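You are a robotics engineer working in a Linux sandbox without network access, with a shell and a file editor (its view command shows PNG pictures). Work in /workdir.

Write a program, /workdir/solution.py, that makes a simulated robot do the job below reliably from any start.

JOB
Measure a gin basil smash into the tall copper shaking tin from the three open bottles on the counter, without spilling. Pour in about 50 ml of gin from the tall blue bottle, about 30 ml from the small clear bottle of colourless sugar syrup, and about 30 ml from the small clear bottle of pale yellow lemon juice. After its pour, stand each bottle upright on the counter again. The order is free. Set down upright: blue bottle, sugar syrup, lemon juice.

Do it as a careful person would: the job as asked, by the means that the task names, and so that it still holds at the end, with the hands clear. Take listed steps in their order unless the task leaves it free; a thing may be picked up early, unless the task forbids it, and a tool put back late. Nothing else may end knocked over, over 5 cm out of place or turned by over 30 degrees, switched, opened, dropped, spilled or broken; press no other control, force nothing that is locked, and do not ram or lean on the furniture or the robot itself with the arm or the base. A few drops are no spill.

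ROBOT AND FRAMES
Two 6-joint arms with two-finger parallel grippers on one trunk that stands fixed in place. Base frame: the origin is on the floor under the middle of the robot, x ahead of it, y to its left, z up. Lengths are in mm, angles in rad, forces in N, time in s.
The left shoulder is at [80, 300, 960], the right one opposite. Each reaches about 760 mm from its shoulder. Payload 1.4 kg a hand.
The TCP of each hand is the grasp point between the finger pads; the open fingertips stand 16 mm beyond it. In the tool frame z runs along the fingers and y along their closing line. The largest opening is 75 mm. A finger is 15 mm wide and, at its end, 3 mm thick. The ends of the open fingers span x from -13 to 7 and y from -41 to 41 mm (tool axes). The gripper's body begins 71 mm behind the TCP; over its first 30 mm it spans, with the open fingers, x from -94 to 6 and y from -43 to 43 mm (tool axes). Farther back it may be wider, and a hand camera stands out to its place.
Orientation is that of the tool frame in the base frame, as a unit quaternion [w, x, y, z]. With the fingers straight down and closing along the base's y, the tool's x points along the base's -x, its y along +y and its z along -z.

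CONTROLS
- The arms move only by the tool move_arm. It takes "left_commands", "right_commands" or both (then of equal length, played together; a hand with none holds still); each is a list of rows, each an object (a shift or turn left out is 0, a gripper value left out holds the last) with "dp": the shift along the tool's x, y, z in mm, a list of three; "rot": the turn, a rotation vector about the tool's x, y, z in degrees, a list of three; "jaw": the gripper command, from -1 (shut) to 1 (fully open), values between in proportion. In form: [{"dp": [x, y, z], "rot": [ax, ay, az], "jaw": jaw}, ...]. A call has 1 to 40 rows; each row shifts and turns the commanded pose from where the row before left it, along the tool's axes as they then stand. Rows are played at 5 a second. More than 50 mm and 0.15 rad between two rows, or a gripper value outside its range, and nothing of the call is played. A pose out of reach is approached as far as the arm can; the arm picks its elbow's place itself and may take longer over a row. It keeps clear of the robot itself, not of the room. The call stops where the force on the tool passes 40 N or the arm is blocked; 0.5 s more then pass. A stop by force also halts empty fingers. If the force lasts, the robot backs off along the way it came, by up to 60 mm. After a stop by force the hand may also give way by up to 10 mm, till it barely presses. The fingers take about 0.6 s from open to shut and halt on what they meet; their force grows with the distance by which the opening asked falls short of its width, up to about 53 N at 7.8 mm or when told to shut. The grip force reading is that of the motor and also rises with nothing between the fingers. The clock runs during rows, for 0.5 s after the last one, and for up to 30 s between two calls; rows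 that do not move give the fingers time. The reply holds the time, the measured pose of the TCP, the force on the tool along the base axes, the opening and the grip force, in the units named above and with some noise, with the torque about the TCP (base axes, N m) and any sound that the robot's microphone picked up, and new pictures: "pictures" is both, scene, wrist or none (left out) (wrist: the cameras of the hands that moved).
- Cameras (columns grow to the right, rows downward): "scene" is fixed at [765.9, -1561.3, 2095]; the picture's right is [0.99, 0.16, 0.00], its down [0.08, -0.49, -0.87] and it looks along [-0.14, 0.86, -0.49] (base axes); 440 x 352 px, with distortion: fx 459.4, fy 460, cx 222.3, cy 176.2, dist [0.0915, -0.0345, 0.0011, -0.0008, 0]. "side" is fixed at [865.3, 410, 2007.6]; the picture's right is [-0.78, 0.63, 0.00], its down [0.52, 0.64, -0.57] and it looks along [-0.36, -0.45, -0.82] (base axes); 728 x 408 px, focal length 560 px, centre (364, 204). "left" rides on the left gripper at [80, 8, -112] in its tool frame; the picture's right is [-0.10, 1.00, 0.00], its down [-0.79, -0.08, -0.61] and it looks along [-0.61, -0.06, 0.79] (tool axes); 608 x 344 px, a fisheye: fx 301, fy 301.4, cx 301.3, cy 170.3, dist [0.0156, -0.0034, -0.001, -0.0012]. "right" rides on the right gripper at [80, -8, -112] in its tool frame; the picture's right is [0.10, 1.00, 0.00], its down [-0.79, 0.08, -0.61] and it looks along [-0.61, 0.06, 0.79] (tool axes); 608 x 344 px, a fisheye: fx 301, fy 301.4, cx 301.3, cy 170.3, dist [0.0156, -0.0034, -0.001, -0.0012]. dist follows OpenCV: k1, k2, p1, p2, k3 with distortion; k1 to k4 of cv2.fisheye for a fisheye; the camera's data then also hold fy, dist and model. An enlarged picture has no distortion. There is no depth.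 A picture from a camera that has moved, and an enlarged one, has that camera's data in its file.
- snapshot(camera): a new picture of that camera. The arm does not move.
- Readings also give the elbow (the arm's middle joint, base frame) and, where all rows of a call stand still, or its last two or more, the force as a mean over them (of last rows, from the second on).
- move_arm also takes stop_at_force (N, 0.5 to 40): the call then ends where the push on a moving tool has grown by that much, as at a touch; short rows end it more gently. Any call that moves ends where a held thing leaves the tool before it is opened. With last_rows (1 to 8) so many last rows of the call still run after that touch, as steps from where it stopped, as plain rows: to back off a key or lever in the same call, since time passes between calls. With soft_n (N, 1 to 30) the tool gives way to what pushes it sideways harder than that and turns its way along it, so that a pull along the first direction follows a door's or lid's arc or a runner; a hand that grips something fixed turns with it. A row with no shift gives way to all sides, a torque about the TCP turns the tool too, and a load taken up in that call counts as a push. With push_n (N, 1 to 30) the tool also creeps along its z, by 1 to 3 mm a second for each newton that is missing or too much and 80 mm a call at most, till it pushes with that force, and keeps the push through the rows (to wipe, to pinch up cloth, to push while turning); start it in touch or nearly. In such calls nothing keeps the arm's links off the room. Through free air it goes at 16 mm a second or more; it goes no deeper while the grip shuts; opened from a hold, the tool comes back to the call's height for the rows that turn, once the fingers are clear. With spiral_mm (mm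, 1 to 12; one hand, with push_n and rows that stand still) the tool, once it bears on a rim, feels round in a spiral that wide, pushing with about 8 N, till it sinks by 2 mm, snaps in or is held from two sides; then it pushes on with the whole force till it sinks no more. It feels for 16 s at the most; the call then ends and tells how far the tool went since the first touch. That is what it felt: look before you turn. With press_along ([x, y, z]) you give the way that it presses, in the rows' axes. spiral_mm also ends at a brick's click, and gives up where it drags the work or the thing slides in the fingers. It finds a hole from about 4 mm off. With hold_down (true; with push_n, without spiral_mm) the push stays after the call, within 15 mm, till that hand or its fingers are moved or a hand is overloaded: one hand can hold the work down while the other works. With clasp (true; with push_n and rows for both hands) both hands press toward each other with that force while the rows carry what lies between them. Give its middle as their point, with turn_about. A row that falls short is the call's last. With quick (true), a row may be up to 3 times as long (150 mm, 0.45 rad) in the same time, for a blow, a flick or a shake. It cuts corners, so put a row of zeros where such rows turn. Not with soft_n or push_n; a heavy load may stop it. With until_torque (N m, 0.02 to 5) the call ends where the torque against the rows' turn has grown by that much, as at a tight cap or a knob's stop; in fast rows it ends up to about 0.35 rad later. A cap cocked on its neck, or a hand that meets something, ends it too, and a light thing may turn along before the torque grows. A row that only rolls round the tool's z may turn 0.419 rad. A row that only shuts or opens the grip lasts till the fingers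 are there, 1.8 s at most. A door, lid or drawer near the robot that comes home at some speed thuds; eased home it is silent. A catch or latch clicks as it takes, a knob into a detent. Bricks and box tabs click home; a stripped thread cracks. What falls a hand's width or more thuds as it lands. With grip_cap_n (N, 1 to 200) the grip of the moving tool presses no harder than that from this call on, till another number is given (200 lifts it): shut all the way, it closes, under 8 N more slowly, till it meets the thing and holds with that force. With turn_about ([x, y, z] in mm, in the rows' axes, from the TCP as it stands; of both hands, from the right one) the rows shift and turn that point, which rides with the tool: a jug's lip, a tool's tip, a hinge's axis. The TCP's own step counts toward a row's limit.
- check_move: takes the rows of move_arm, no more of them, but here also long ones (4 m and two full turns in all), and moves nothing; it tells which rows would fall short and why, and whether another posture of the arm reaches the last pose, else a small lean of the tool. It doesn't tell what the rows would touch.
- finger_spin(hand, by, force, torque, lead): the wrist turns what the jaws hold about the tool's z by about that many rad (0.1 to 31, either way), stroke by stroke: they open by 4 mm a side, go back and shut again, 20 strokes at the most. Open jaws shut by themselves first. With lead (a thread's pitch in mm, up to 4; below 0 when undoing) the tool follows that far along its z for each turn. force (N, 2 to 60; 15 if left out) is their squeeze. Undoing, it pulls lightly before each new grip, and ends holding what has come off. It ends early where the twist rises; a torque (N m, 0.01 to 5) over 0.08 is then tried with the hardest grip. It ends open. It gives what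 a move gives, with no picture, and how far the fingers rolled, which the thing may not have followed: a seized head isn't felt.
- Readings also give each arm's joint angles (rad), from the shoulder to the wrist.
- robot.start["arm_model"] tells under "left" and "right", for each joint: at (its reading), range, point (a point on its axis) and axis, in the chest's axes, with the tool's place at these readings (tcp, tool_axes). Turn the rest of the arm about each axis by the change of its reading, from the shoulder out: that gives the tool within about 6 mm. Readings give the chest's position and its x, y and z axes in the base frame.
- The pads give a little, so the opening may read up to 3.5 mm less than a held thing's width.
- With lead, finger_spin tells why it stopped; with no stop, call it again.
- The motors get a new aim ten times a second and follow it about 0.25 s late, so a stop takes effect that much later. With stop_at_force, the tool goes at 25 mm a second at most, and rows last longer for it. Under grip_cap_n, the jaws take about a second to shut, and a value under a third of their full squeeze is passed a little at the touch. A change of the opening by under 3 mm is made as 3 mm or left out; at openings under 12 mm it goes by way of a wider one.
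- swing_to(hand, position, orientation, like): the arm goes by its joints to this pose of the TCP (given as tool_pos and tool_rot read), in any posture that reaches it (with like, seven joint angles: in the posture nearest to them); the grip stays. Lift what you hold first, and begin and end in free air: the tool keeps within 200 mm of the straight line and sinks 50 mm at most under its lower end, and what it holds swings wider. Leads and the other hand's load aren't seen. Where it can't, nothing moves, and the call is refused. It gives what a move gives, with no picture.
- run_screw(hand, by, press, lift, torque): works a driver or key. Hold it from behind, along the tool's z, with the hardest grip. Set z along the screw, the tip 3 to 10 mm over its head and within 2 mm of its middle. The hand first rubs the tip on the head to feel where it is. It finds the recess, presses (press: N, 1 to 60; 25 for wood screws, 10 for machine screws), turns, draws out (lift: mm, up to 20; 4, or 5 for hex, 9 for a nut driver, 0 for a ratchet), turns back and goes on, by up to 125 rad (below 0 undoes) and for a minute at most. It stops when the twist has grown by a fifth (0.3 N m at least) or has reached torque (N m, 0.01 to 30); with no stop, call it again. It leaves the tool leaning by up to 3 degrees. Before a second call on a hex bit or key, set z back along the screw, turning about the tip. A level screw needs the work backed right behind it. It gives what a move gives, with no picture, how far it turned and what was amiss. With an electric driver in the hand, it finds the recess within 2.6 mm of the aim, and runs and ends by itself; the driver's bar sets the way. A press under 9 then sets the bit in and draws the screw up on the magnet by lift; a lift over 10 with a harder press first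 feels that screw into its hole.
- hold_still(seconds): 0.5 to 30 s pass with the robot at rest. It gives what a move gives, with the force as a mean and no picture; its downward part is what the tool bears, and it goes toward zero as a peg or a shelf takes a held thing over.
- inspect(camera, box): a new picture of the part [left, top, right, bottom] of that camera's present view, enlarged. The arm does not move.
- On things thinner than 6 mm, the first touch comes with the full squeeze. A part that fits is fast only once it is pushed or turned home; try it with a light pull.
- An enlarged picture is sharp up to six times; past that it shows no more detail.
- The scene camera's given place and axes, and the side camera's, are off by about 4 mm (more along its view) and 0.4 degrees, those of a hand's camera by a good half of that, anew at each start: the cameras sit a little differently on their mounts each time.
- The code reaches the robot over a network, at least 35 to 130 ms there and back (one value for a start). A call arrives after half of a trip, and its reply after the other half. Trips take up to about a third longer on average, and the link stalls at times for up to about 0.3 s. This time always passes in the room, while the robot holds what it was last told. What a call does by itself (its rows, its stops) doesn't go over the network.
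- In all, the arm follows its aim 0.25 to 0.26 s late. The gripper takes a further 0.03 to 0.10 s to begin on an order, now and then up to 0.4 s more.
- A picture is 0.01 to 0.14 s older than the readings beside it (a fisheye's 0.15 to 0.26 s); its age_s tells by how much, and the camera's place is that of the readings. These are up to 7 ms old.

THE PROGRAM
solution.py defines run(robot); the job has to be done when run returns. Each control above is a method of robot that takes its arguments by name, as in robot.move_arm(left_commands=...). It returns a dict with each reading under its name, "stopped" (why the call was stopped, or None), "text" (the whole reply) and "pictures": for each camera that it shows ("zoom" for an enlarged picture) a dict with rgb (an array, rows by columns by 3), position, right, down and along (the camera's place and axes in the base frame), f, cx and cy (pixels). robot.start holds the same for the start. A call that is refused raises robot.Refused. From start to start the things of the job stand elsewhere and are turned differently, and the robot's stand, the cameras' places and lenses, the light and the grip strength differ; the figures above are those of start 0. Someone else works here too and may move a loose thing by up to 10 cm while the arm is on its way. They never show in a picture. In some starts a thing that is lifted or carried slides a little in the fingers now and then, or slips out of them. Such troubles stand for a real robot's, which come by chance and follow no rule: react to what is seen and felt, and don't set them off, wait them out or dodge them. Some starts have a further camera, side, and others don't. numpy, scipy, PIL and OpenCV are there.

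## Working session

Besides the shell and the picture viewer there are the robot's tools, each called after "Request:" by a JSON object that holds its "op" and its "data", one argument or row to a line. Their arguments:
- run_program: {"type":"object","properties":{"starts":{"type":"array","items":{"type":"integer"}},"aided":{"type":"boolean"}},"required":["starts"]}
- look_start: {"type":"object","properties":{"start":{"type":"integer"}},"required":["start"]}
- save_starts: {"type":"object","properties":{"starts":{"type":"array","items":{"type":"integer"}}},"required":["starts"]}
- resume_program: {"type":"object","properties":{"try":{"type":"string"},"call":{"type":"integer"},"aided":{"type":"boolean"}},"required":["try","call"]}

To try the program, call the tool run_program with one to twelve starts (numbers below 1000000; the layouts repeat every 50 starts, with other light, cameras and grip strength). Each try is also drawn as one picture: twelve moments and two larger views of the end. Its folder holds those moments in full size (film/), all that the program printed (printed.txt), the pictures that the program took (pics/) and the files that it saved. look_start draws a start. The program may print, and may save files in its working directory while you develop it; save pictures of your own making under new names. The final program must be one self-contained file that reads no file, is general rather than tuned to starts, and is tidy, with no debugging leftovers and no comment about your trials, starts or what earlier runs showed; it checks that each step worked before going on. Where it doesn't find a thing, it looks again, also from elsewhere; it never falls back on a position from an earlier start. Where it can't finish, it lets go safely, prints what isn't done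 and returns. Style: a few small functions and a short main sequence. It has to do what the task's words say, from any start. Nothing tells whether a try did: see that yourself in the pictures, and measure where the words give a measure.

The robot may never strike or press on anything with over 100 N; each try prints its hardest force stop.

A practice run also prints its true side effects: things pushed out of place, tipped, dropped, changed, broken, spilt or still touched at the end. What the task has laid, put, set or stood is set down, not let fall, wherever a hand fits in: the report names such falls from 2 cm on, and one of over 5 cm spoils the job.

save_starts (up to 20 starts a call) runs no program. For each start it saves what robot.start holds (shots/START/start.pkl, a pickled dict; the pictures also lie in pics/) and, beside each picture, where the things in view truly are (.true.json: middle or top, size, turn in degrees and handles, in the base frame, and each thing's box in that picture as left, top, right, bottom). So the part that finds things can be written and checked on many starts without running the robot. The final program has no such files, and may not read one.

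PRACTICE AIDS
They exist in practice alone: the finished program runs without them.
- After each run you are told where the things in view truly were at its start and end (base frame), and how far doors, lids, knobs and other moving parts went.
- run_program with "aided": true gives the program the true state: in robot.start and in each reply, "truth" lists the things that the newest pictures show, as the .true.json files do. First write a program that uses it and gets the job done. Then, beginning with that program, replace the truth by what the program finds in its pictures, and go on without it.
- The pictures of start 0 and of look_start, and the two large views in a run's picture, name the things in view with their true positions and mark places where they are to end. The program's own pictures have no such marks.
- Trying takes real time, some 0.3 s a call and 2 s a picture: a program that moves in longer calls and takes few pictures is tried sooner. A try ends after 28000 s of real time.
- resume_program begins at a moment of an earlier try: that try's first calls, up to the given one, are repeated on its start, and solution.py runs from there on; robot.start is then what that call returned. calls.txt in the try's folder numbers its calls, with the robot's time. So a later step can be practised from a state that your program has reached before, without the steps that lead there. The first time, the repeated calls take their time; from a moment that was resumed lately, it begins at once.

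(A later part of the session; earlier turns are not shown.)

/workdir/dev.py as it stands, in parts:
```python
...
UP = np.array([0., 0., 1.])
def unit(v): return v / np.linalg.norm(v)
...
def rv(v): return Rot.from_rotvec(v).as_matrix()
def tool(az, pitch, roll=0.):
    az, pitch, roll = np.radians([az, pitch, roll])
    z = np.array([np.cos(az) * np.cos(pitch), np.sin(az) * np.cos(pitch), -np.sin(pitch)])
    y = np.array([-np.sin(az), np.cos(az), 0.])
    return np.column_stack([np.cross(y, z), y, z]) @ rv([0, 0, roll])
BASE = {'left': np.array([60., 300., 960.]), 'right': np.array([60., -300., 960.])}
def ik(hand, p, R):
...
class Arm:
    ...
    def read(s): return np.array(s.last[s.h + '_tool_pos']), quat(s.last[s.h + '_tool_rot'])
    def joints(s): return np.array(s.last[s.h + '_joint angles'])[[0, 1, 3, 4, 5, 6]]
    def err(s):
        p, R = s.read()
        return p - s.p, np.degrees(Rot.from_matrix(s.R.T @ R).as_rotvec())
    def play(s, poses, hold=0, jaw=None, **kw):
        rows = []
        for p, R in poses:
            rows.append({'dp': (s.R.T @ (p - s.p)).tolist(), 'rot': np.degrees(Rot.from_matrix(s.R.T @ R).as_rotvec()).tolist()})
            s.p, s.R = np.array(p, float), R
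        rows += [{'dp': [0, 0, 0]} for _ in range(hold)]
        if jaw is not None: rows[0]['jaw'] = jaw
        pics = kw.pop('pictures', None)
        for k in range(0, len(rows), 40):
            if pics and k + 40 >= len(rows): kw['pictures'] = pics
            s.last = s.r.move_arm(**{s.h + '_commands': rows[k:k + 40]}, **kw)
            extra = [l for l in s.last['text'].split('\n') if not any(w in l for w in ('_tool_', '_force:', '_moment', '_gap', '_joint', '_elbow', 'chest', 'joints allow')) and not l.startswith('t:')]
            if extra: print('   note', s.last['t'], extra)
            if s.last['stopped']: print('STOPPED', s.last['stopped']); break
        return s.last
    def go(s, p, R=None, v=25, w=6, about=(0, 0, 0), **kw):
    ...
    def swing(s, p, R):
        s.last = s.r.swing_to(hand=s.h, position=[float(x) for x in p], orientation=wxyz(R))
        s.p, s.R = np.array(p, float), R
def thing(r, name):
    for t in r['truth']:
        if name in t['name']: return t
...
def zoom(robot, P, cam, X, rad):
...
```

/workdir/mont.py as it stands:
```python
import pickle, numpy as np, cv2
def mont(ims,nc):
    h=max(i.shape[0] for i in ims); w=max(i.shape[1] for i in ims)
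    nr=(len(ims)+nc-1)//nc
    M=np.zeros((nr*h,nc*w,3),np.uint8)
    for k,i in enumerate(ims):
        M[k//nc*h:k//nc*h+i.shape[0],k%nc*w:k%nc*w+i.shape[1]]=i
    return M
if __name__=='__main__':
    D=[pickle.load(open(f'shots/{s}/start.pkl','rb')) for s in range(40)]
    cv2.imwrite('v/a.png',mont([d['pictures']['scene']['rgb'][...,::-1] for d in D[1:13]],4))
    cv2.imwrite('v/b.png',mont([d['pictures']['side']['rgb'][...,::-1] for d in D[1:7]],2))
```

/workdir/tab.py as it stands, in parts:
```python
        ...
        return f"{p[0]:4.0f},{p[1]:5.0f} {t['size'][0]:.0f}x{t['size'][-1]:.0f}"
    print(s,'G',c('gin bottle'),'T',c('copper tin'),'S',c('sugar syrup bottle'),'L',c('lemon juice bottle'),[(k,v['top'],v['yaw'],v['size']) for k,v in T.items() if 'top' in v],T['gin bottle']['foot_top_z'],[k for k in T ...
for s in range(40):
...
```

```bash
cd /workdir; head -30 runs/004_start2/printed.txt; ls runs/004_start2/pics/*.png; python3 -c "
from mont import *
import glob
R='runs/004_start2/pics/'
Z=sorted(glob.glob(R+'*zoom.png'))
cv2.imwrite('v/a.png',mont([np.clip(cv2.imread(f)*1.8,0,255) for f in Z[:3]+Z[-2:]],3))
cv2.imwrite('v/b.png',mont([cv2.imread(f)[::-1,::-1] for f in sorted(glob.glob(R+'*right.png'))[1:]+Z[3:6]],3))
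"
```

```text
ik [-0.63  0.02  1.58  1.53  1.58 -0.63] [-0.63  0.02  1.58  1.53  1.58 -0.63]
a 2.7 err [-0.5  0.1 -0.4] [ 0.09  0.8  -0.35] ik [ 0.  0. -0.  0.  0.  0.] F [0.9, -0.6, 1.3] [0.01, 0.04, 0.03]
b 4.7 err [0.3 0.7 0.6] [ 0.16 -0.01  0.02] ik [ 0. -0. -0.  0.  0.  0.] F [0.6, -1.6, 4.2] [0.05, 0.08, 0.03]
up 5.5 err [ 0.4  1.1 -0.9] [-0.   -0.01  0.  ] ik [-0. -0. -0.  0. -0. -0.] F [-0.1, -1.5, 0.2] [0.03, 0.02, 0.02]
up 6.4 err [ 0.5  1.1 -2.4] [-0.   -0.01  0.  ] ik [-0. -0.  0.  0. -0. -0.] F [-0.7, -1.3, -2.2] [0.03, -0.02, 0.02]
up 7.2 err [ 0.5  0.4 -3.8] [ 0.16 -0.01  0.02] ik [ 0. -0.  0.  0.  0.  0.] F [0.1, 0.1, -2.2] [0.02, -0.01, -0.03]
up 8.0 err [ 0.5  0.1 -2.6] [ 0.16 -0.07  0.02] ik [-0.  0. -0.  0. -0. -0.] F [-0.6, 0.7, -3.4] [0.03, -0.06, -0.02]
up 8.8 err [ 0.9  0.4 -2.7] [ 0.07 -0.17  0.09] ik [-0. -0.  0.  0. -0.  0.] F [-0.7, 0.6, -3.0] [0.03, -0.07, -0.04]
up 9.7 err [ 0.3  0.2 -2.7] [ 0.16 -0.07  0.02] ik [ 0.  0. -0.  0.  0. -0.] F [0.3, 1.0, -2.4] [0.0, -0.06, -0.03]
up 10.5 err [ 0.7  0.8 -3.5] [-0.   -0.17  0.  ] ik [-0. -0.  0. -0. -0. -0.] F [-1.9, -0.5, -6.4] [0.01, -0.09, 0.02]
up 11.4 err [ 0.6 -0.1 -2.6] [ 0.16 -0.17  0.02] ik [-0.  0. -0. -0. -0. -0.] F [-0.8, 2.3, -0.5] [0.01, -0.04, -0.06]
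dn 12.2 err [ 0.5  0.1 -1. ] [ 0.16 -0.17  0.02] ik [-0. -0. -0. -0. -0. -0.] F [-0.6, 2.0, -0.7] [0.03, 0.03, -0.01]
dn 13.0 err [0.4 0.2 0.5] [ 0.16 -0.17  0.02] ik [ 0.  0. -0.  0.  0. -0.] F [1.2, 0.8, 1.1] [0.04, 0.02, -0.02]
dn 13.9 err [0.4 0.3 1.6] [ 0.07 -0.17  0.09] ik [-0.  0.  0. -0. -0.  0.] F [0.4, 0.2, 1.9] [0.04, 0.02, 0.01]
dn 14.7 err [-0.6  0.9  1.4] [-0.   -0.17  0.  ] ik [-0. -0.  0. -0. -0. -0.] F [0.1, -1.0, 2.1] [0.03, 0.02, 0.01]
dn 15.5 err [-1.2  1.2  0.5] [-0.    0.09  0.  ] ik [ 0. -0.  0.  0.  0. -0.] F [0.6, -1.6, 2.3] [-0.04, 0.04, 0.01]
dn 16.4 err [-0.8  0.8  1. ] [-0.   -0.01  0.  ] ik [-0. -0.  0. -0. -0. -0.] F [0.0, 0.6, 2.7] [0.03, 0.09, -0.04]
dn 17.2 err [-0.8  0.2  1. ] [0.07 0.09 0.09] ik [-0.  0. -0.  0. -0.  0.] F [0.9, 0.2, 1.9] [0.07, 0.1, 0.0]
dn 18.1 err [-0.5  0.4  1.2] [ 0.16 -0.01  0.02] ik [-0. -0. -0.  0. -0.  0.] F [0.0, 0.6, 1.7] [0.03, 0.09, -0.03]
y 18.9 err [-0.4 -0.1  0.3] [ 0.09 -0.01 -0.07] ik [ 0.  0.  0. -0.  0. -0.] F [0.7, -1.5, 1.6] [0.0, 0.05, 0.02]
y 19.7 err [-0.7  0.1  0.5] [ 0.02 -0.01 -0.16] ik [-0. -0. -0.  0. -0.  0.] F [0.8, -1.5, 2.1] [0.0, 0.04, 0.02]
y 20.5 err [-0.5  0.1  0.6] [ 0.05 -0.07 -0.32] ik [ 0. -0. -0.  0.  0. -0.] F [0.9, -1.7, 0.9] [-0.04, 0.01, 0.01]
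y 21.4 err [-0.7 -0.1  0.5] [ 0.05 -0.07 -0.32] ik [ 0. -0. -0.  0.  0.  0.] F [0.0, -2.4, 2.3] [-0.04, 0.05, 0.08]
y 22.2 err [-0.7  0.1  0.4] [ 0.05 -0.07 -0.32] ik [-0. -0. -0.  0. -0. -0.] F [0.7, -1.5, 0.9] [-0.06, 0.01, 0.06]
y 23.0 err [-0.9 -0.1  0.7] [-0.04 -0.07 -0.25] ik [-0.  0. -0.  0. -0. -0.] F [2.0, -2.2, 0.9] [-0.05, -0.02, 0.09]
y 23.9 err [-0.7 -0.5  0.9] [ 0.12 -0.07 -0.23] ik [ 0.  0. -0.  0.  0.  0.] F [0.1, -3.3, 1.4] [-0.04, 0.02, 0.08]
y 24.8 err [-1.  -0.4  0.7] [ 0.05 -0.07 -0.32] ik [-0.  0. -0.  0. -0. -0.] F [1.0, -2.8, 2.5] [-0.05, -0.01, 0.05]
roll 25.6 err [-0.8  -0.38  0.5 ] [-0.09 -0.07 -0.43] ik [-0.  0. -0.  0. -0. -0.] F [-0.8, 0.9, 0.9] [-0.05, 0.03, 0.01]
1.7189999999999999
roll 26.5 err [-0.6  -0.47  0.29] [ 0.29 -0.01 -0.22] ik [ 0.  0. -0.  0.  0.  0.] F [-1.1, -1.8, -0.7] [-0.05, 0.0, 0.05]
runs/004_start2/pics/000_left.png
runs/004_start2/pics/000_right.png
runs/004_start2/pics/000_scene.png
runs/004_start2/pics/000_side.png
runs/004_start2/pics/001_zoom.png
runs/004_start2/pics/002_zoom.png
runs/004_start2/pics/003_zoom.png
runs/004_start2/pics/045_right.png
runs/004_start2/pics/045_scene.png
runs/004_start2/pics/046_zoom.png
runs/004_start2/pics/047_right.png
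runs/004_start2/pics/047_scene.png
runs/004_start2/pics/048_zoom.png
runs/004_start2/pics/049_right.png
runs/004_start2/pics/049_scene.png
runs/004_start2/pics/050_zoom.png
runs/004_start2/pics/051_zoom.png
runs/004_start2/pics/052_zoom.png
```

View /workdir/v/a.png

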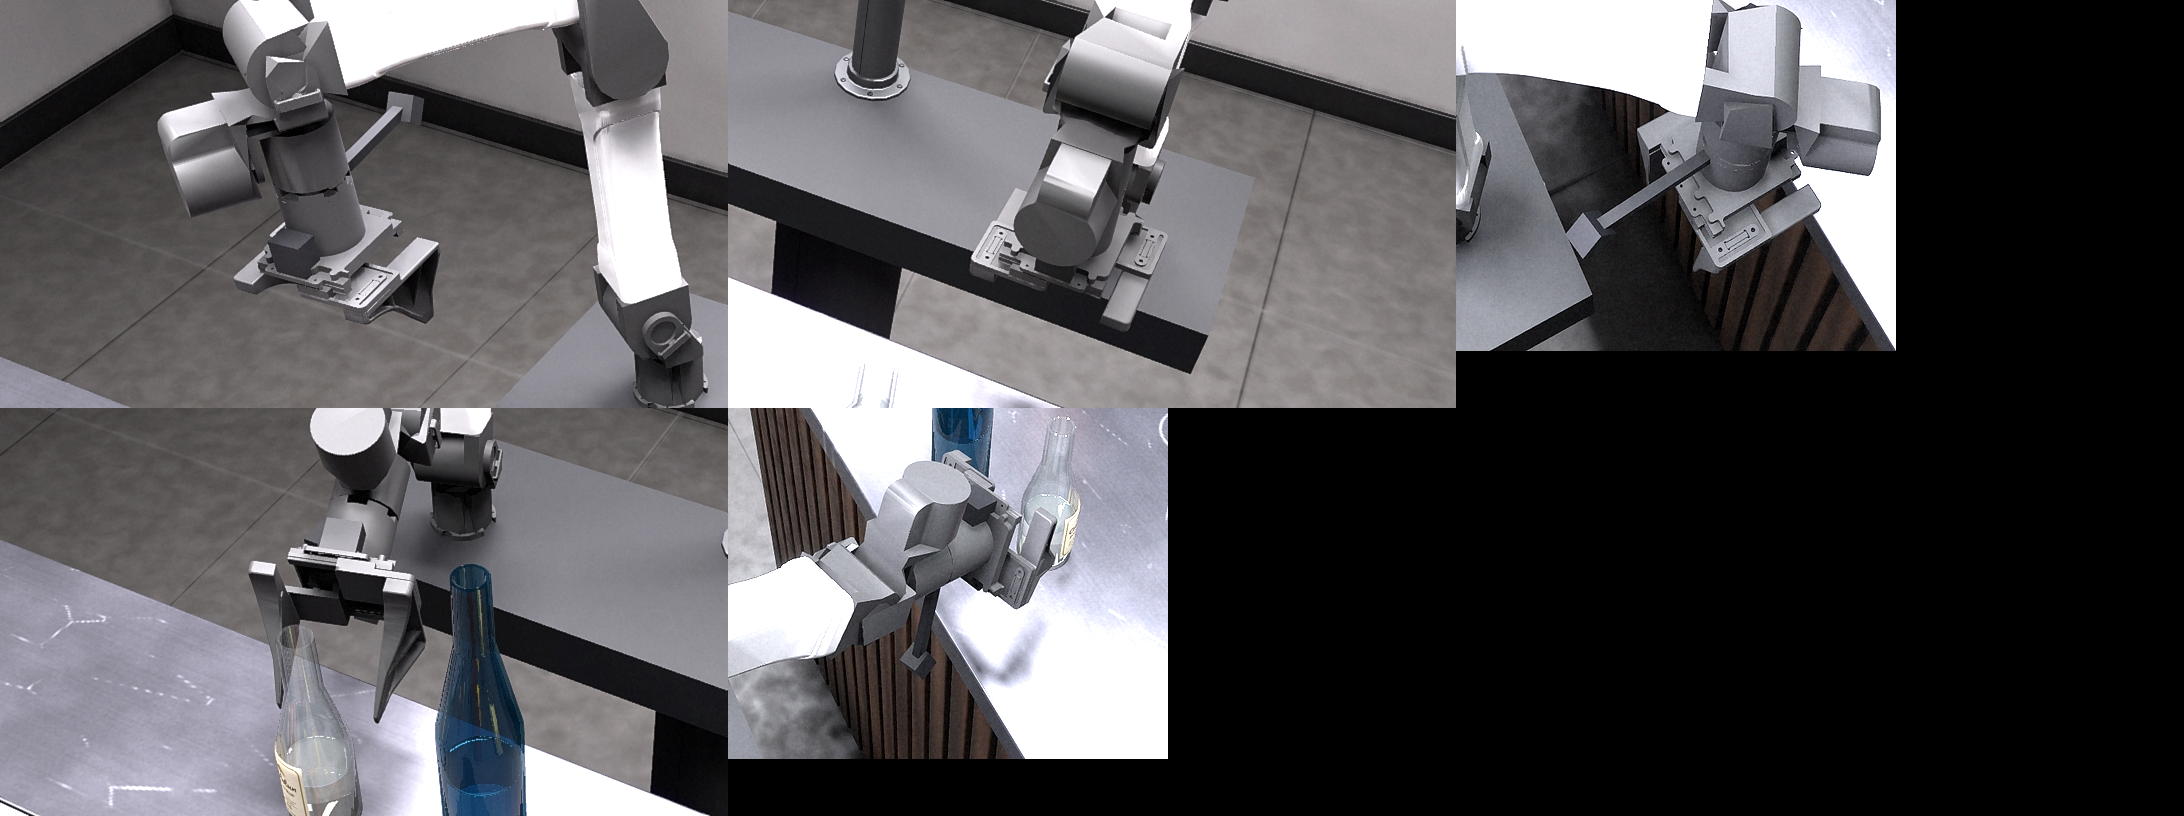

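View /workdir/v/b.png

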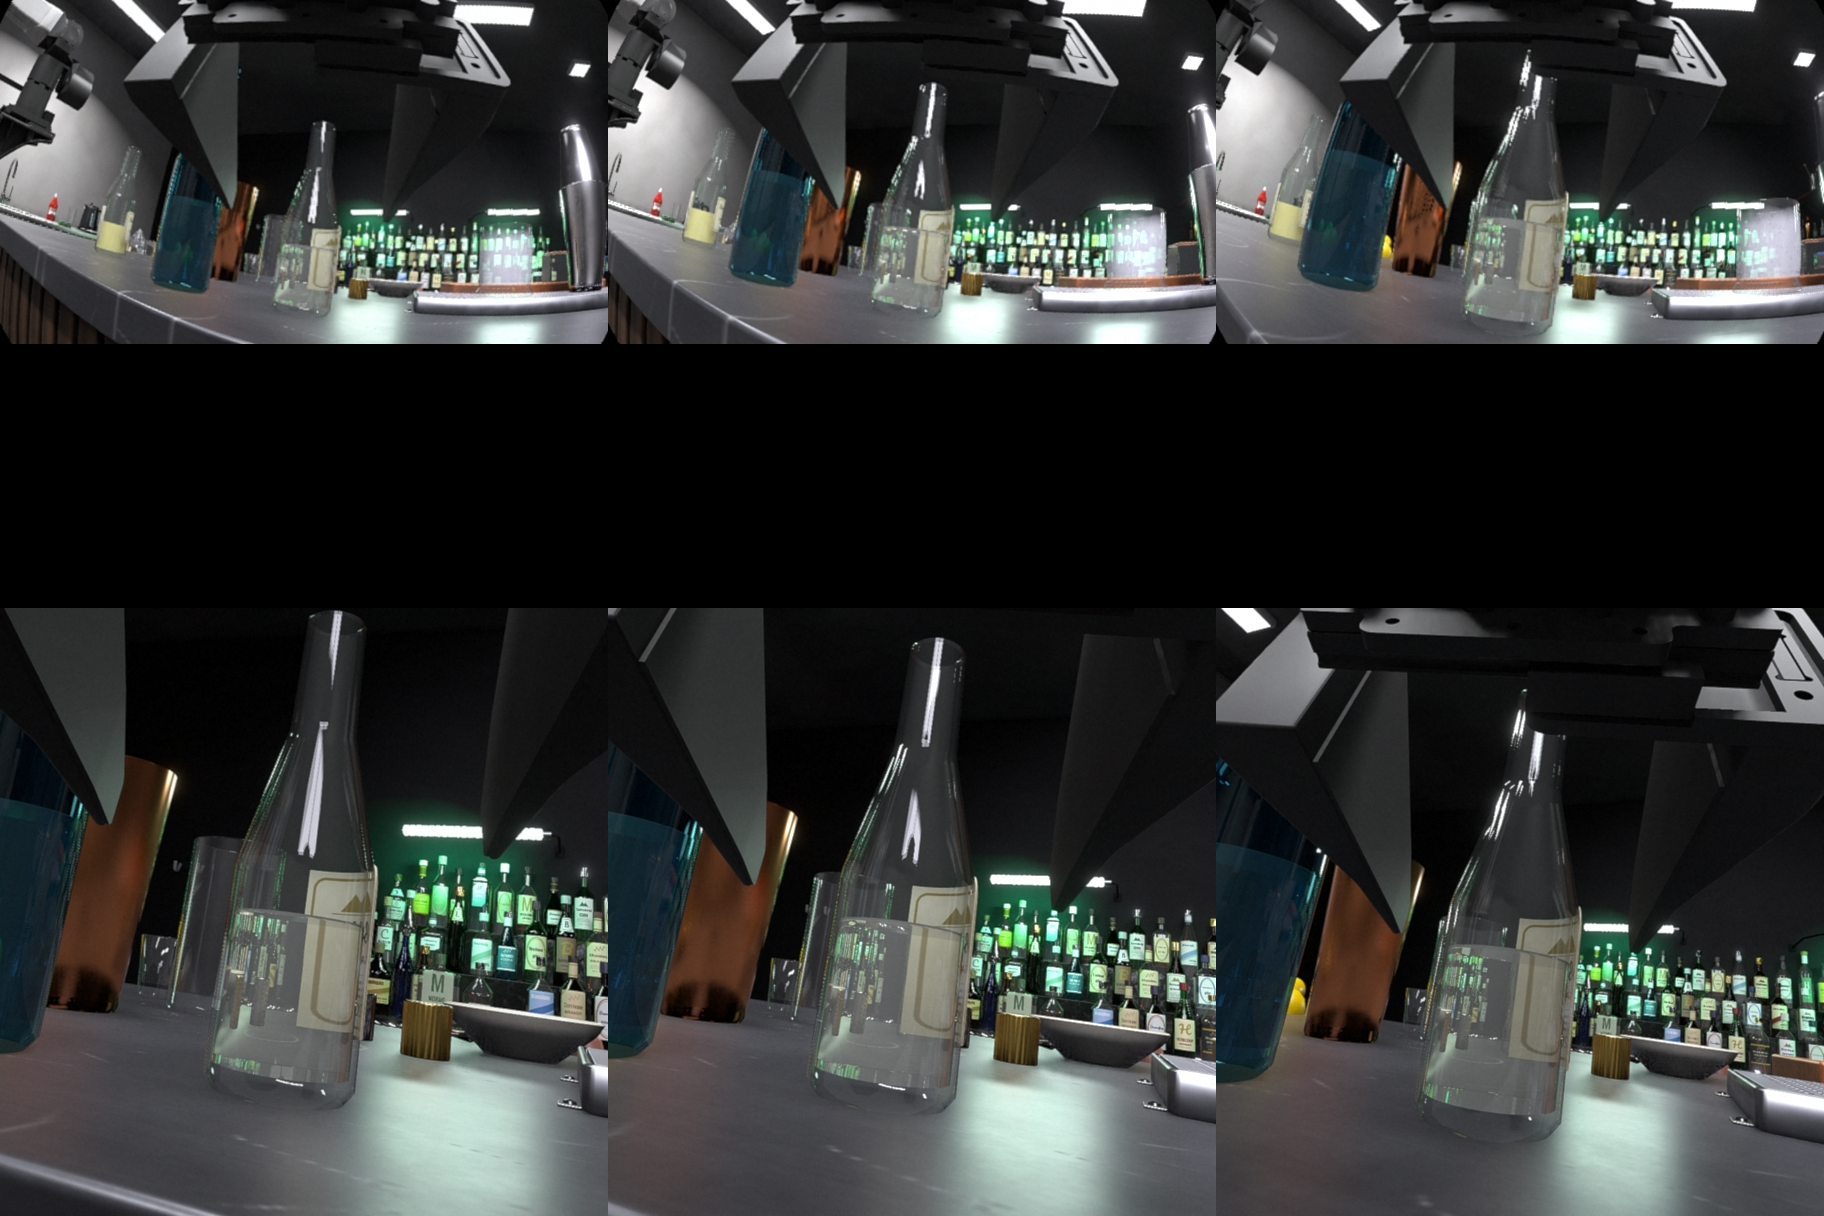

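```bash
cd /workdir; cat > solution.py <<'E'
import sys; sys.path.insert(0, '/workdir')
from dev import *
PH = 17
def run(robot):
    s = robot.start
    h = 'left'
    A = Arm(robot, h)
    def rep(t):
        b = thing(A.last, 'lemon juice bottle')
        p, R = A.read()
        print(t, A.last['t'], 'err', *A.err(), 'q', np.degrees(A.joints()), 'gap', A.last[h + '_finger_gap'], A.last[h + '_grasp_force'], 'F', A.last[h + '_contact_force'], b, 'inhand', R.T @ (np.array(b['centre']) - p) if b else None)
    A.go([330, 300, 1100], tool(0, PH)); rep('b')
    g = np.array(thing(s, 'lemon juice bottle')['centre']); d = g - BASE[h]; az = np.degrees(np.arctan2(d[1], d[0])); d[2] = 0; d = unit(d)
    for dist in (90, -5):
        p = g - d * dist; p[2] = 1022
        A.go(p, tool(az, PH), v=10, pictures='wrist', hold=2); rep('near')
    A.play([], hold=6, jaw=-1, pictures='wrist'); rep('grip')
    A.go(A.p + [0, 0, 150], v=10, pictures='wrist'); rep('lift')
    P = A.last['pictures'][h]
    robot.inspect(camera=h, box=[180, 0, 420, 240])
    tin = np.array(thing(s, 'copper')['centre']); tin[2] = 1165
    b = np.array([-np.cos(np.radians(PH)), 0, -np.sin(np.radians(PH))])
    lip = b * 115 + tool(0, PH).T @ [-5, 0, 0]
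    az = -10
    R = tool(az, PH, 90)
    p = tin - R @ (lip + b * 8)
    ax = p + R @ [-44, 0, 0]
    def pose(roll):
        R = tool(az, PH, roll); return ax - R @ [-44, 0, 0], R
    print('pour', p, pose(0)[0])
    A.go(*pose(0), v=10, pictures='both'); rep('up')
    for roll in (45, 70, 80, 84, 86, 88, 90, 92):
        A.go(*pose(roll), about=[-44, 0, 0], w=3, hold=8); rep(f'roll {roll}')
        print('   tilt read', np.degrees(np.arccos((A.read()[1] @ b)[2])))
        if roll >= 70:
            r = zoom(robot, s['pictures']['side'], 'side', tin + [0, 40, -30], 110)
            print(thing(r, 'lemon juice bottle'), thing(r, 'copper'))
    A.last = robot.snapshot(camera=h)
    A.go(*pose(0), about=[-44, 0, 0], w=3, hold=3, pictures='both'); rep('back')
    robot.inspect(camera=h, box=[180, 0, 420, 240])
E
```

```text
(no output)
```

Request:
{"op": "run_program", "data": {
  "starts": [2],
  "aided": true
}}

```text
start 2: the program ran to its end; ended at 54 s after 25 calls; force stops 0; side effects: lemon juice is still touched; tall copper tin is still touched; picture: runs/005_start2/film.png
truly, at the start (base frame, mm): gin bottle middle [478.0, -34.0, 1080.0], turned 3.0 degrees; copper tin middle [686.0, 64.0, 1028.0], turned -178.0 degrees; mixing counter top [740.0, -500.0, 940.0], turned -90.0 degrees; sugar syrup bottle middle [510.0, -162.0, 1038.0], turned 52.0 degrees; lemon juice bottle middle [546.0, 211.0, 1038.0], turned 58.0 degrees; lemon juicer middle [740.0, 380.0, 973.0], turned -90.0 degrees
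truly, at the end (base frame, mm): gin bottle middle [478.0, -34.0, 1080.0], turned 3.0 degrees; copper tin middle [685.0, 65.0, 1028.0], turned 176.0 degrees; mixing counter top [740.0, -500.0, 940.0], turned -90.0 degrees; sugar syrup bottle middle [510.0, -162.0, 1038.0], turned 52.0 degrees; lemon juice bottle middle [718.0, 142.0, 1040.0], turned 64.0 degrees; lemon juice bottle cap middle [800.0, 200.0, 955.0], turned -90.0 degrees; mixing glass middle [840.0, 25.0, 1014.0], turned -90.0 degrees; tasting glass middle [940.0, 145.0, 970.0], turned -90.0 degrees; lemon juicer middle [740.0, 380.0, 973.0], turned -90.0 degrees; lemon half middle [870.0, 335.0, 960.0], turned -90.0 degrees; gin bottle cap middle [840.0, -100.0, 958.0], turned -90.0 degrees; sugar syrup bottle cap middle [780.0, -170.0, 958.0], turned -90.0 degrees; lemon half middle [890.0, 420.0, 960.0], turned -90.0 degrees; bar spoon middle [1040.0, -30.0, 944.0], turned -2.0 degrees; lemon middle [1020.0, 380.0, 968.0], turned -50.0 degrees; basil sprig middle [946.0, -200.0, 963.0], turned 48.0 degrees
8 41.2 err [ -5.2   -7.78 -24.42] [-4.37 -2.3  -6.52] q [ 15.81  46.7   46.81   9.    93.79 -80.21] gap 24.8 58.1 F [-1.8, 0.0, 5.6] {'name': 'lemon juice bottle', 'centre': [748.0, 229.0, 1123.0], 'size': [58.0, 58.0, 197.0], 'yaw': -3.0, 'tilt': 81, 'foot_top_z': [1069.0, 1178.0]} inhand [65.56  5.26 -3.54]
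   tilt read 77.91721697781055
{'name': 'lemon juice bottle', 'centre': [748.0, 229.0, 1123.0], 'size': [58.0, 58.0, 197.0], 'yaw': -3.0, 'tilt': 81, 'foot_top_z': [1069.0, 1178.0]} {'name': 'copper tin', 'centre': [682.0, 70.0, 1030.0], 'size': [88.0, 84.0, 175.0], 'yaw': 175.0, 'tilt': 4, 'foot_top_z': [938.0, 1121.0]}
   note 43.8 ['left_mean force: [-5.67, 0.68, 3.35]', 'right_mean force: [0.0, -0.18, 0.17]']
roll 90 43.8 err [ -6.14  -9.93 -24.29] [-4.03 -2.63 -6.63] q [ 15.99  46.81  46.41   9.68  93.51 -81.99] gap 24.8 58.7 F [-5.3, 1.1, 3.8] {'name': 'lemon juice bottle', 'centre': [748.0, 227.0, 1127.0], 'size': [58.0, 58.0, 197.0], 'yaw': -7.0, 'tilt': 83, 'foot_top_z': [1075.0, 1179.0]} inhand [65.66  5.55 -4.19]
   tilt read 79.47022677456812
{'name': 'lemon juice bottle', 'centre': [748.0, 227.0, 1127.0], 'size': [58.0, 58.0, 197.0], 'yaw': -7.0, 'tilt': 83, 'foot_top_z': [1075.0, 1179.0]} {'name': 'copper tin', 'centre': [681.0, 70.0, 1029.0], 'size': [88.0, 84.0, 175.0], 'yaw': 175.0, 'tilt': 4, 'foot_top_z': [938.0, 1121.0]}
   note 46.4 ['left_mean force: [2.23, -1.57, 6.99]', 'right_mean force: [0.05, 0.04, 0.12]']
roll 92 46.4 err [ -6.08 -11.33 -22.76] [-4.4  -2.74 -6.82] q [ 15.99  46.7   46.41   9.4   93.22 -83.71] gap 24.8 59.5 F [1.7, -1.3, 6.4] {'name': 'lemon juice bottle', 'centre': [749.0, 225.0, 1132.0], 'size': [58.0, 58.0, 197.0], 'yaw': -11.0, 'tilt': 84, 'foot_top_z': [1083.0, 1181.0]} inhand [65.21  5.54 -4.32]
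   tilt read 81.19512618192674
{'name': 'lemon juice bottle', 'centre': [749.0, 225.0, 1132.0], 'size': [58.0, 58.0, 197.0], 'yaw': -11.0, 'tilt': 84, 'foot_top_z': [1083.0, 1181.0]} {'name': 'copper tin', 'centre': [681.0, 70.0, 1029.0], 'size': [88.0, 84.0, 175.0], 'yaw': 174.0, 'tilt': 4, 'foot_top_z': [938.0, 1121.0]}
   note 54.1 ['left_mean force: [1.57, 1.03, 5.29]', 'right_mean force: [0.41, -0.09, 0.03]']
back 54.1 err [ 5.77  6.86 -3.01] [-1.73 -7.82 -0.49] q [15.3  46.93 45.61  6.82 97.    1.2 ] gap 24.8 58.7 F [1.2, 1.1, 5.8] {'name': 'lemon juice bottle', 'centre': [718.0, 142.0, 1040.0], 'size': [58.0, 58.0, 197.0], 'yaw': 64.0, 'tilt': 3, 'foot_top_z': [939.0, 1140.0]} inhand [69.12  2.95 -1.53]
```

```bash
cd /workdir; grep -v "^{'name" runs/005_start2/printed.txt | sed "s/'name': 'lemon juice bottle', //; s/'size': \[58.0, 58.0, 197.0\], //" | head -24 | cut -c1-330; python3 -c "
from mont import *
import glob
R='runs/005_start2/pics/'
Z=sorted(glob.glob(R+'*zoom.png'))
L=sorted(glob.glob(R+'*left.png'))
cv2.imwrite('v/b.png',mont([cv2.imread(f)[::-1,::-1] for f in L[1:]]+[cv2.resize(cv2.imread(f),None,fx=.83,fy=.83) for f in (Z[2],Z[-2])],3))
"
```

```text
b 3.3 err [-2.  -0.5  0.4] [ 0.02  0.25 -0.16] q [  0.11 -50.99 134.47  23.72  90.01   0.17] gap 75.0 0.0 F [2.2, 0.2, 3.6] {'centre': [546.0, 211.0, 1038.0], 'yaw': 58.0, 'tilt': 0, 'foot_top_z': [940.0, 1137.0]} inhand [ -4.79 -88.42 226.74]
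   note 7.8 ['left_mean force: [-3.08, 0.96, -0.49]', 'right_mean force: [-0.19, 0.09, -0.27]']
near 7.8 err [-2.27  1.69 -4.1 ] [-0.43  0.39 -0.09] q [ 10.43 -16.1  138.83 -15.18  90.53   0.11] gap 75.0 0.1 F [-2.5, 0.6, -0.9] {'centre': [546.0, 211.0, 1038.0], 'yaw': 58.0, 'tilt': 0, 'foot_top_z': [940.0, 1137.0]} inhand [-46.84  -1.95  82.29]
   note 10.8 ['left_mean force: [-4.76, 0.28, -0.53]', 'right_mean force: [0.18, 0.09, -0.31]']
near 10.8 err [-3.32  1.1  -2.2 ] [-0.19  0.22 -0.12] q [ 10.49   5.1  119.58 -17.48  90.41   0.11] gap 75.0 0.0 F [-4.3, -0.3, -1.0] {'centre': [546.0, 211.0, 1038.0], 'yaw': 58.0, 'tilt': 0, 'foot_top_z': [940.0, 1137.0]} inhand [-16.93  -0.5   -6.86]
   note 12.9 ['left_mean force: [-3.39, 0.42, -0.13]', 'right_mean force: [-0.09, -0.03, 0.16]']
grip 12.9 err [-2.62 -0.7  -1.8 ] [ 0.06  0.05 -0.15] q [ 10.49   5.33 119.29 -17.42  90.01   0.17] gap 53.4 60.0 F [-2.3, 1.2, -0.6] {'centre': [546.0, 207.0, 1039.0], 'yaw': 58.0, 'tilt': 2, 'foot_top_z': [940.0, 1139.0]} inhand [-17.43  -2.83  -7.26]
   note 15.7 ['stopped in row 11 (left hand): the held thing left the tool; the commanded pose is now the measured one']
STOPPED stopped in row 11 (left hand): the held thing left the tool; the commanded pose is now the measured one
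lift 15.7 err [ -3.12  -1.3  -62.4 ] [ 0.26  2.86 -0.05] q [10.49  2.92 98.78  8.19 89.9   0.11] gap 25.1 60.2 F [1.8, -0.2, 0.0] {'centre': [533.0, 212.0, 1039.0], 'yaw': 62.0, 'tilt': 2, 'foot_top_z': [940.0, 1139.0]} inhand [71.54  0.58  9.75]
pour [ 744.54  171.63 1153.09] [ 724.23  130.54 1111.01]
up 20.7 err [-0.63  1.06 -4.31] [ 0.5  -6.7  -1.49] q [15.3  45.72 47.1   7.62 94.88  2.52] gap 24.8 59.1 F [-8.7, 2.8, 1.6] {'centre': [711.0, 132.0, 1039.0], 'yaw': 62.0, 'tilt': 0, 'foot_top_z': [940.0, 1137.0]} inhand [68.86  0.03 -0.17]
   note 26.1 ['left_mean force: [-1.5, 0.39, 3.25]', 'right_mean force: [0.21, 0.16, -0.01]']
roll 45 26.1 err [ -2.55  -4.32 -32.83] [-1.51 -2.41 -3.9 ] q [ 15.58  47.5   46.29  10.43  94.88 -39.71] gap 24.8 59.2 F [-1.5, 0.2, 4.1] {'centre': [725.0, 205.0, 1043.0], 'yaw': 45.0, 'tilt': 42, 'foot_top_z': [943.0, 1142.0]} inhand [68.24  2.9  -2.54]
   tilt read 39.4647902320772
   note 30.2 ['left_mean force: [0.32, 0.25, 4.34]', 'right_mean force: [0.09, 0.06, -0.05]']
roll 70 30.2 err [ -2.45  -5.18 -27.1 ] [-3.42 -2.44 -5.16] q [ 15.7   47.5   45.89   9.63  94.6  -63.48] gap 24.8 59.3 F [0.2, 0.9, 3.8] {'centre': [740.0, 229.0, 1088.0], 'yaw': 24.0, 'tilt': 65, 'foot_top_z': [1011.0, 1165.0]} inhand [68.36  4.63 -4.09]
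   tilt read 62.27164445514199
   note 33.4 ['left_mean force: [1.05, -0.04, 5.23]', 'right_mean force: [0.09, -0.03, 0.03]']
roll 80 33.4 err [ -2.33  -3.36 -24.48] [-4.27 -1.65 -5.09] q [ 15.58  47.33  46.12   9.    94.82 -73.68] gap 24.8 58.5 F [2.2, -0.5, 5.1] {'centre': [745.0, 236.0, 1110.0], 'yaw': 9.0, 'tilt': 75, 'foot_top_z': [1046.0, 1173.0]} inhand [68.71  5.62 -4.99]
   tilt read 71.99700497774097
   note 36.1 ['left_mean force: [4.42, -1.29, 6.65]', 'right_mean force: [0.16, -0.33, 0.12]']
roll 84 36.1 err [ -2.98  -3.53 -24.39] [-4.53 -1.76 -5.53] q [ 15.58  47.1   46.52   8.71  94.48 -77.29] gap 24.8 58.9 F [4.3, -0.4, 6.7] {'centre': [747.0, 236.0, 1117.0], 'yaw': 3.0, 'tilt': 79, 'foot_top_z': [1059.0, 1176.0]} inhand [68.24  5.59 -4.67]
   tilt read 75.33575183204162
```

View /workdir/v/b.png

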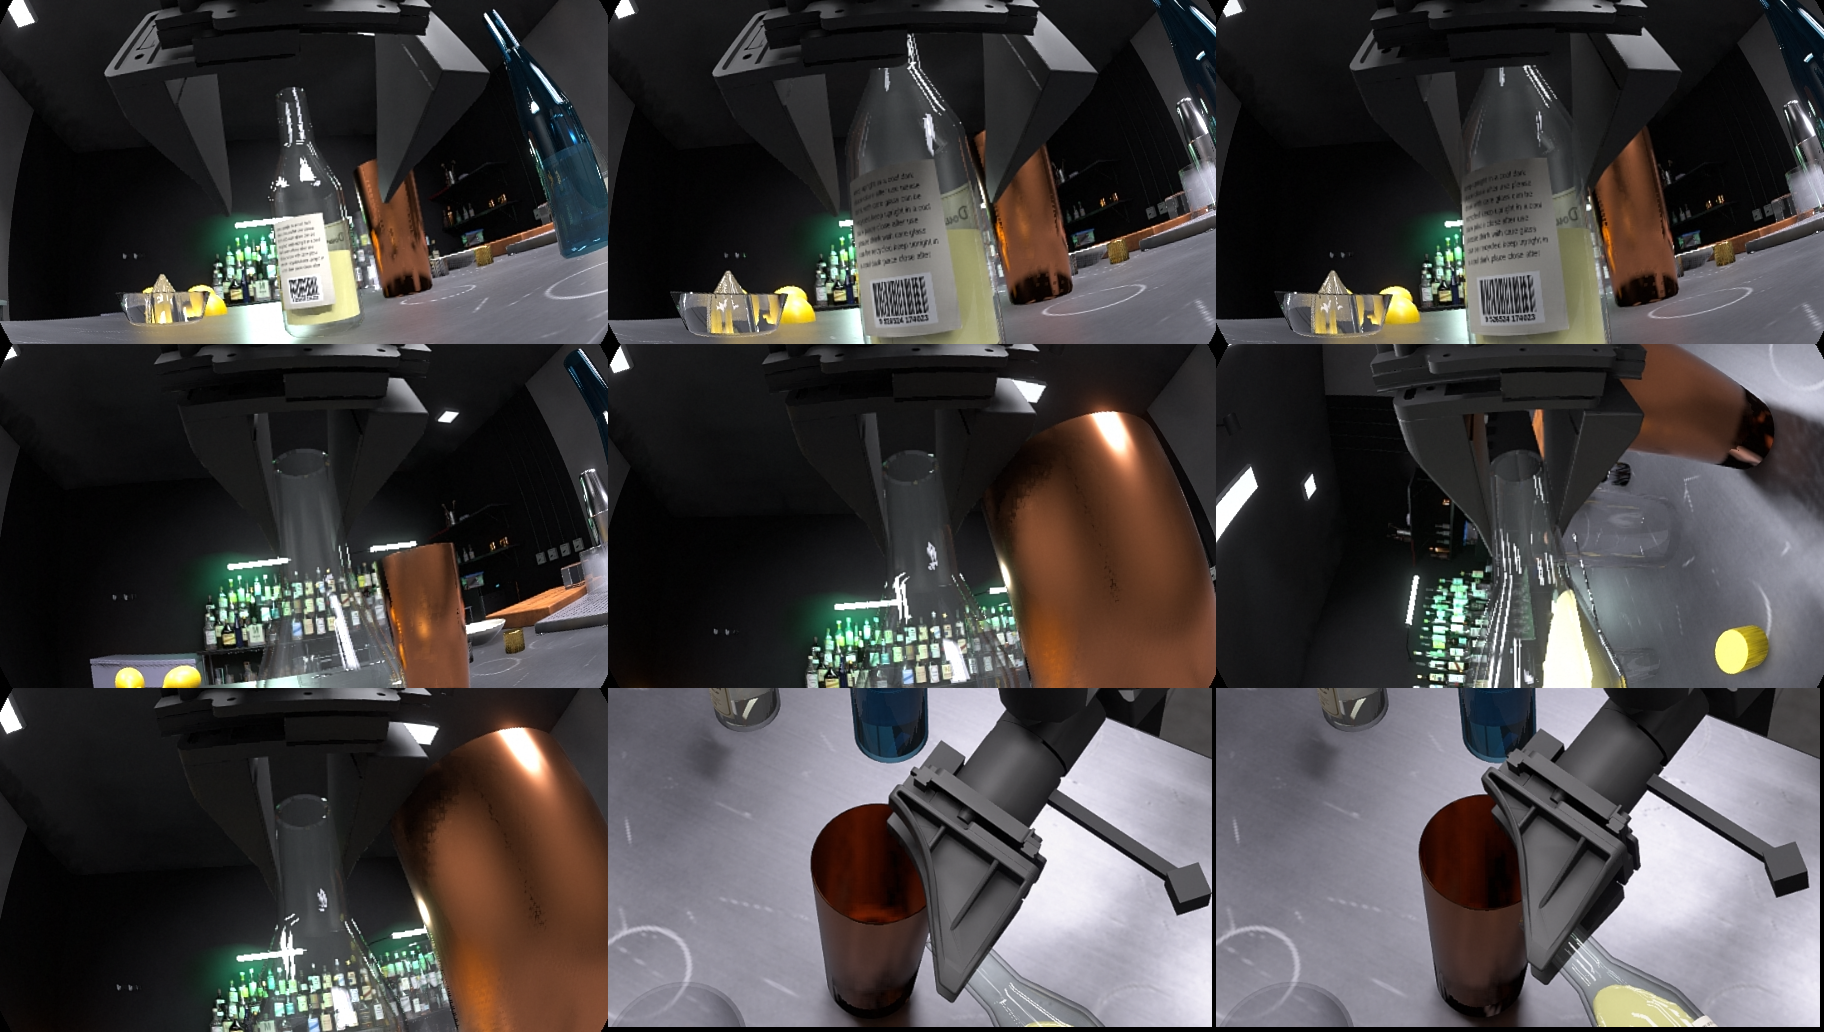

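```bash
cd /workdir; cat runs/005_start2/calls.txt | head -8; cat > solution.py <<'E'
import sys; sys.path.insert(0, '/workdir')
from dev import *
PH = 17
def run(robot):
    s = robot.start
    h = 'left'
    A = Arm(robot, h)
    def rep(t):
        b = thing(A.last, 'lemon juice bottle')
        p, R = A.read()
        print(t, A.last['t'], p, 'gap', A.last[h + '_finger_gap'], A.last[h + '_grasp_force'], 'F', A.last[h + '_contact_force'], b and (b['centre'], b['tilt'], b['yaw']), 'inhand', R.T @ (np.array(b['centre']) - p) if b else None)
    rep('0')
    for k in range(14):
        A.go(A.p + [0, 0, 10], v=10, pictures='wrist'); rep('lift')
        if A.last['stopped']: break
E
```

```text
1 3.3 s move_arm
2 7.8 s move_arm
3 10.8 s move_arm
4 12.9 s move_arm
5 15.7 s move_arm
6 15.8 s inspect
7 20.7 s move_arm
8 26.1 s move_arm
```

Request:
{"op": "resume_program", "data": {
  "try": "005_start2",
  "call": 4,
  "aided": true
}}

```text
start 2: the program ran to its end; ended at 21 s after 8 calls; force stops 0; side effects: lemon juice is still touched; picture: runs/006_start2/film.png
truly, at the start (base frame, mm): gin bottle middle [478.0, -34.0, 1080.0], turned 3.0 degrees; copper tin middle [686.0, 64.0, 1028.0], turned -178.0 degrees; mixing counter top [740.0, -500.0, 940.0], turned -90.0 degrees; sugar syrup bottle middle [510.0, -162.0, 1038.0], turned 52.0 degrees; lemon juice bottle middle [546.0, 211.0, 1038.0], turned 58.0 degrees; lemon juicer middle [740.0, 380.0, 973.0], turned -90.0 degrees
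truly, at the end (base frame, mm): gin bottle middle [478.0, -34.0, 1080.0], turned 3.0 degrees; copper tin middle [686.0, 64.0, 1028.0], turned -178.0 degrees; mixing counter top [740.0, -500.0, 940.0], turned -90.0 degrees; sugar syrup bottle middle [510.0, -162.0, 1038.0], turned 52.0 degrees; lemon juice bottle middle [544.0, 210.0, 1039.0], turned 56.0 degrees; lemon juicer middle [740.0, 380.0, 973.0], turned -90.0 degrees; mixing glass middle [840.0, 25.0, 1014.0], turned -90.0 degrees; lemon half middle [870.0, 335.0, 960.0], turned -90.0 degrees; tasting glass middle [940.0, 145.0, 970.0], turned -90.0 degrees; lemon half middle [890.0, 420.0, 960.0], turned -90.0 degrees; gin bottle cap middle [840.0, -100.0, 958.0], turned -90.0 degrees
0 12.9 [ 548.5  209.2 1020.3] gap 53.4 60.0 F [-2.0, 0.3, -0.5] ([546.0, 207.0, 1039.0], 2, 58.0) inhand [-17.27  -2.67  -7.45]
lift 13.7 [ 548.1  209.5 1021.1] gap 53.4 59.6 F [-1.4, 0.1, -2.7] ([546.0, 208.0, 1040.0], 3, 58.0) inhand [-17.38  -1.93  -7.63]
lift 14.6 [ 546.9  210.4 1021.9] gap 53.4 60.1 F [-3.9, -0.5, -4.1] ([545.0, 208.0, 1040.0], 4, 58.0) inhand [-16.53  -2.75  -7.5 ]
lift 15.4 [ 545.3  210.1 1023. ] gap 53.4 60.4 F [-1.3, -0.3, -7.0] ([544.0, 208.0, 1041.0], 5, 58.0) inhand [-16.41  -2.38  -7.43]
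lift 16.3 [ 542.8  210.4 1023.9] gap 53.4 60.1 F [-0.2, -0.5, -6.4] ([542.0, 208.0, 1041.0], 7, 58.0) inhand [-15.56  -2.57  -7.07]
lift 17.2 [ 541.3  211.3 1027.5] gap 53.4 60.2 F [3.2, -0.7, -5.6] ([540.0, 209.0, 1044.0], 8, 58.0) inhand [-14.66  -2.57  -7.6 ]
lift 18.0 [ 541.   210.8 1038.3] gap 53.4 60.6 F [-0.3, -0.3, -6.1] ([540.0, 209.0, 1055.0], 8, 58.0) inhand [-14.94  -2.02  -7.47]
lift 18.9 [ 542.1  210.6 1048. ] gap 53.4 60.5 F [-0.4, -0.5, -7.8] ([541.0, 208.0, 1065.0], 8, 58.0) inhand [-15.23  -2.83  -7.55]
   note 20.7 ['stopped in row 1 (left hand): the held thing left the tool; the commanded pose is now the measured one']
STOPPED stopped in row 1 (left hand): the held thing left the tool; the commanded pose is now the measured one
lift 20.7 [ 549.3  210.  1091.5] gap 26.2 60.2 F [0.6, 0.9, -0.3] ([544.0, 210.0, 1039.0], 1, 56.0) inhand [51.34 -0.64 12.18]
```

```bash
cd /workdir; cat >> dev.py <<'E'
def fk(hand, q):
    e = np.array([np.cos(q[0]), np.sin(q[0]), 0]); n = np.array([-e[1], e[0], 0])
    down = lambda a: np.cos(a) * e - np.sin(a) * UP
    s = q[1] + q[2] - np.pi / 2
    S = BASE[hand] + 20 * e
    E = S + 264 * down(q[1] - np.pi / 2)
    P = E + 252.2 * down(s - 0.240)
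    d = down(s + q[3]); W = P + 74 * d
    ax = np.cross(n, d)
    z = np.sin(q[4]) * d + np.cos(q[4]) * n
    R = np.column_stack([ax, np.cross(z, ax), z]) @ rv([0, 0, q[5]])
    return W + R @ [44., 0, 166.4], R, np.array([BASE[hand], S, E, P, W, W]), np.array([UP, n, n, n, ax, z])
def torques(hand, q, at, F, M=(0, 0, 0)):
    _, _, pts, axes = fk(hand, q)
    return np.einsum('ij,ij->i', axes, np.cross((at - pts) / 1000, F) + M)
E
python3 -c "
from dev import *
for h in ('left','right'):
  for p,R in (([550,200,1050],tool(-20,17,40)),([500,-100,1150],tool(20,27,-80))):
    q=ik(h,np.array(p,float),R); a=fk(h,q); print(np.degrees(q),a[0],np.abs(a[1]-R).max())
    for j in range(6):
        dq=np.zeros(6);dq[j]=1e-4; b=fk(h,q+dq); print(np.round((b[0]-a[0])/1e-4-np.cross(a[3][j],a[0]-a[2][j]),1),end='')
    print()
"
cat > solution.py <<'E'
import sys; sys.path.insert(0, '/workdir')
from dev import *
PH = 17
def run(robot):
    s = robot.start
    h = 'left'
    A = Arm(robot, h)
    log = []
    def rep(t):
        b = thing(A.last, 'lemon juice bottle')
        p, R = A.read()
        q = ik(h, p, R); qc = ik(h, A.p, A.R)
        tau = torques(h, q, p, A.last.get(h + '_mean force', A.last[h + '_contact_force']), A.last[h + '_moment'])
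        log.append((t, q, qc, tau, p, R, b))
        print(t, A.last['t'], p, 'gap', A.last[h + '_finger_gap'], 'dq', np.degrees(q - qc), 'tau', tau, b and (b['centre'], b['tilt'], b['yaw']), 'inhand', R.T @ (np.array(b['centre']) - p) if b else None)
    A.play([], hold=5, jaw=1)
    g = np.array(thing(A.last, 'lemon juice bottle')['centre']); d = g - BASE[h]; az = np.degrees(np.arctan2(d[1], d[0])); d[2] = 0; d = unit(d)
    A.go(A.p - d * 70); 
    g = np.array(thing(A.last, 'lemon juice bottle')['centre']) + [0, 3, 0]
    p = g - d * 70; p[2] = 1015
    A.swing(p, tool(az, PH)); rep('swing')
    A.go(p + d * 78, v=10, hold=2); rep('near')
    A.play([], hold=6, jaw=-1); rep('grip')
    for k in range(8):
        A.go(A.p + [0, 0, 20], tool(az, PH - min(k + 1, 3) * 2.5), v=10, hold=2); rep('lift')
        if A.last['stopped']: return
    for d in ([0, 0, 60], [0, 0, -30], [80, 0, 0], [0, 50, 0], [-80, 0, 0], [0, -50, 0]):
        A.go(A.p + d, v=10, hold=2); rep('mv')
    for roll in (20, 40, 60, 40, 0, -30, -60, -30, 0):
        A.go(A.p, tool(az, PH - 7.5, roll), w=4, hold=2); rep('roll')
    pickle.dump(log, open('log.pkl', 'wb'))
E
```

```text
[-12.52   3.38 116.68 -12.93  97.15  42.2 ] [ 550.  200. 1050.] 2.220446049250313e-16
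[-0.  0.  0.][-0.  0. -0.][-0.  0.  0.][-0.  0.  0.][-0.  0.  0.][-0. -0.  0.]Traceback (most recent call last):
  File "<string>", line 5, in <module>
    q=ik(h,np.array(p,float),R); a=fk(h,q); print(np.degrees(q),a[0],np.abs(a[1]-R).max())
                                   ~~^^^^^
  File "/workdir/dev.py", line 102, in fk
    e = np.array([np.cos(q[0]), np.sin(q[0]), 0]); n = np.array([-e[1], e[0], 0])
                         ~^^^
TypeError: 'NoneType' object is not subscriptable
```

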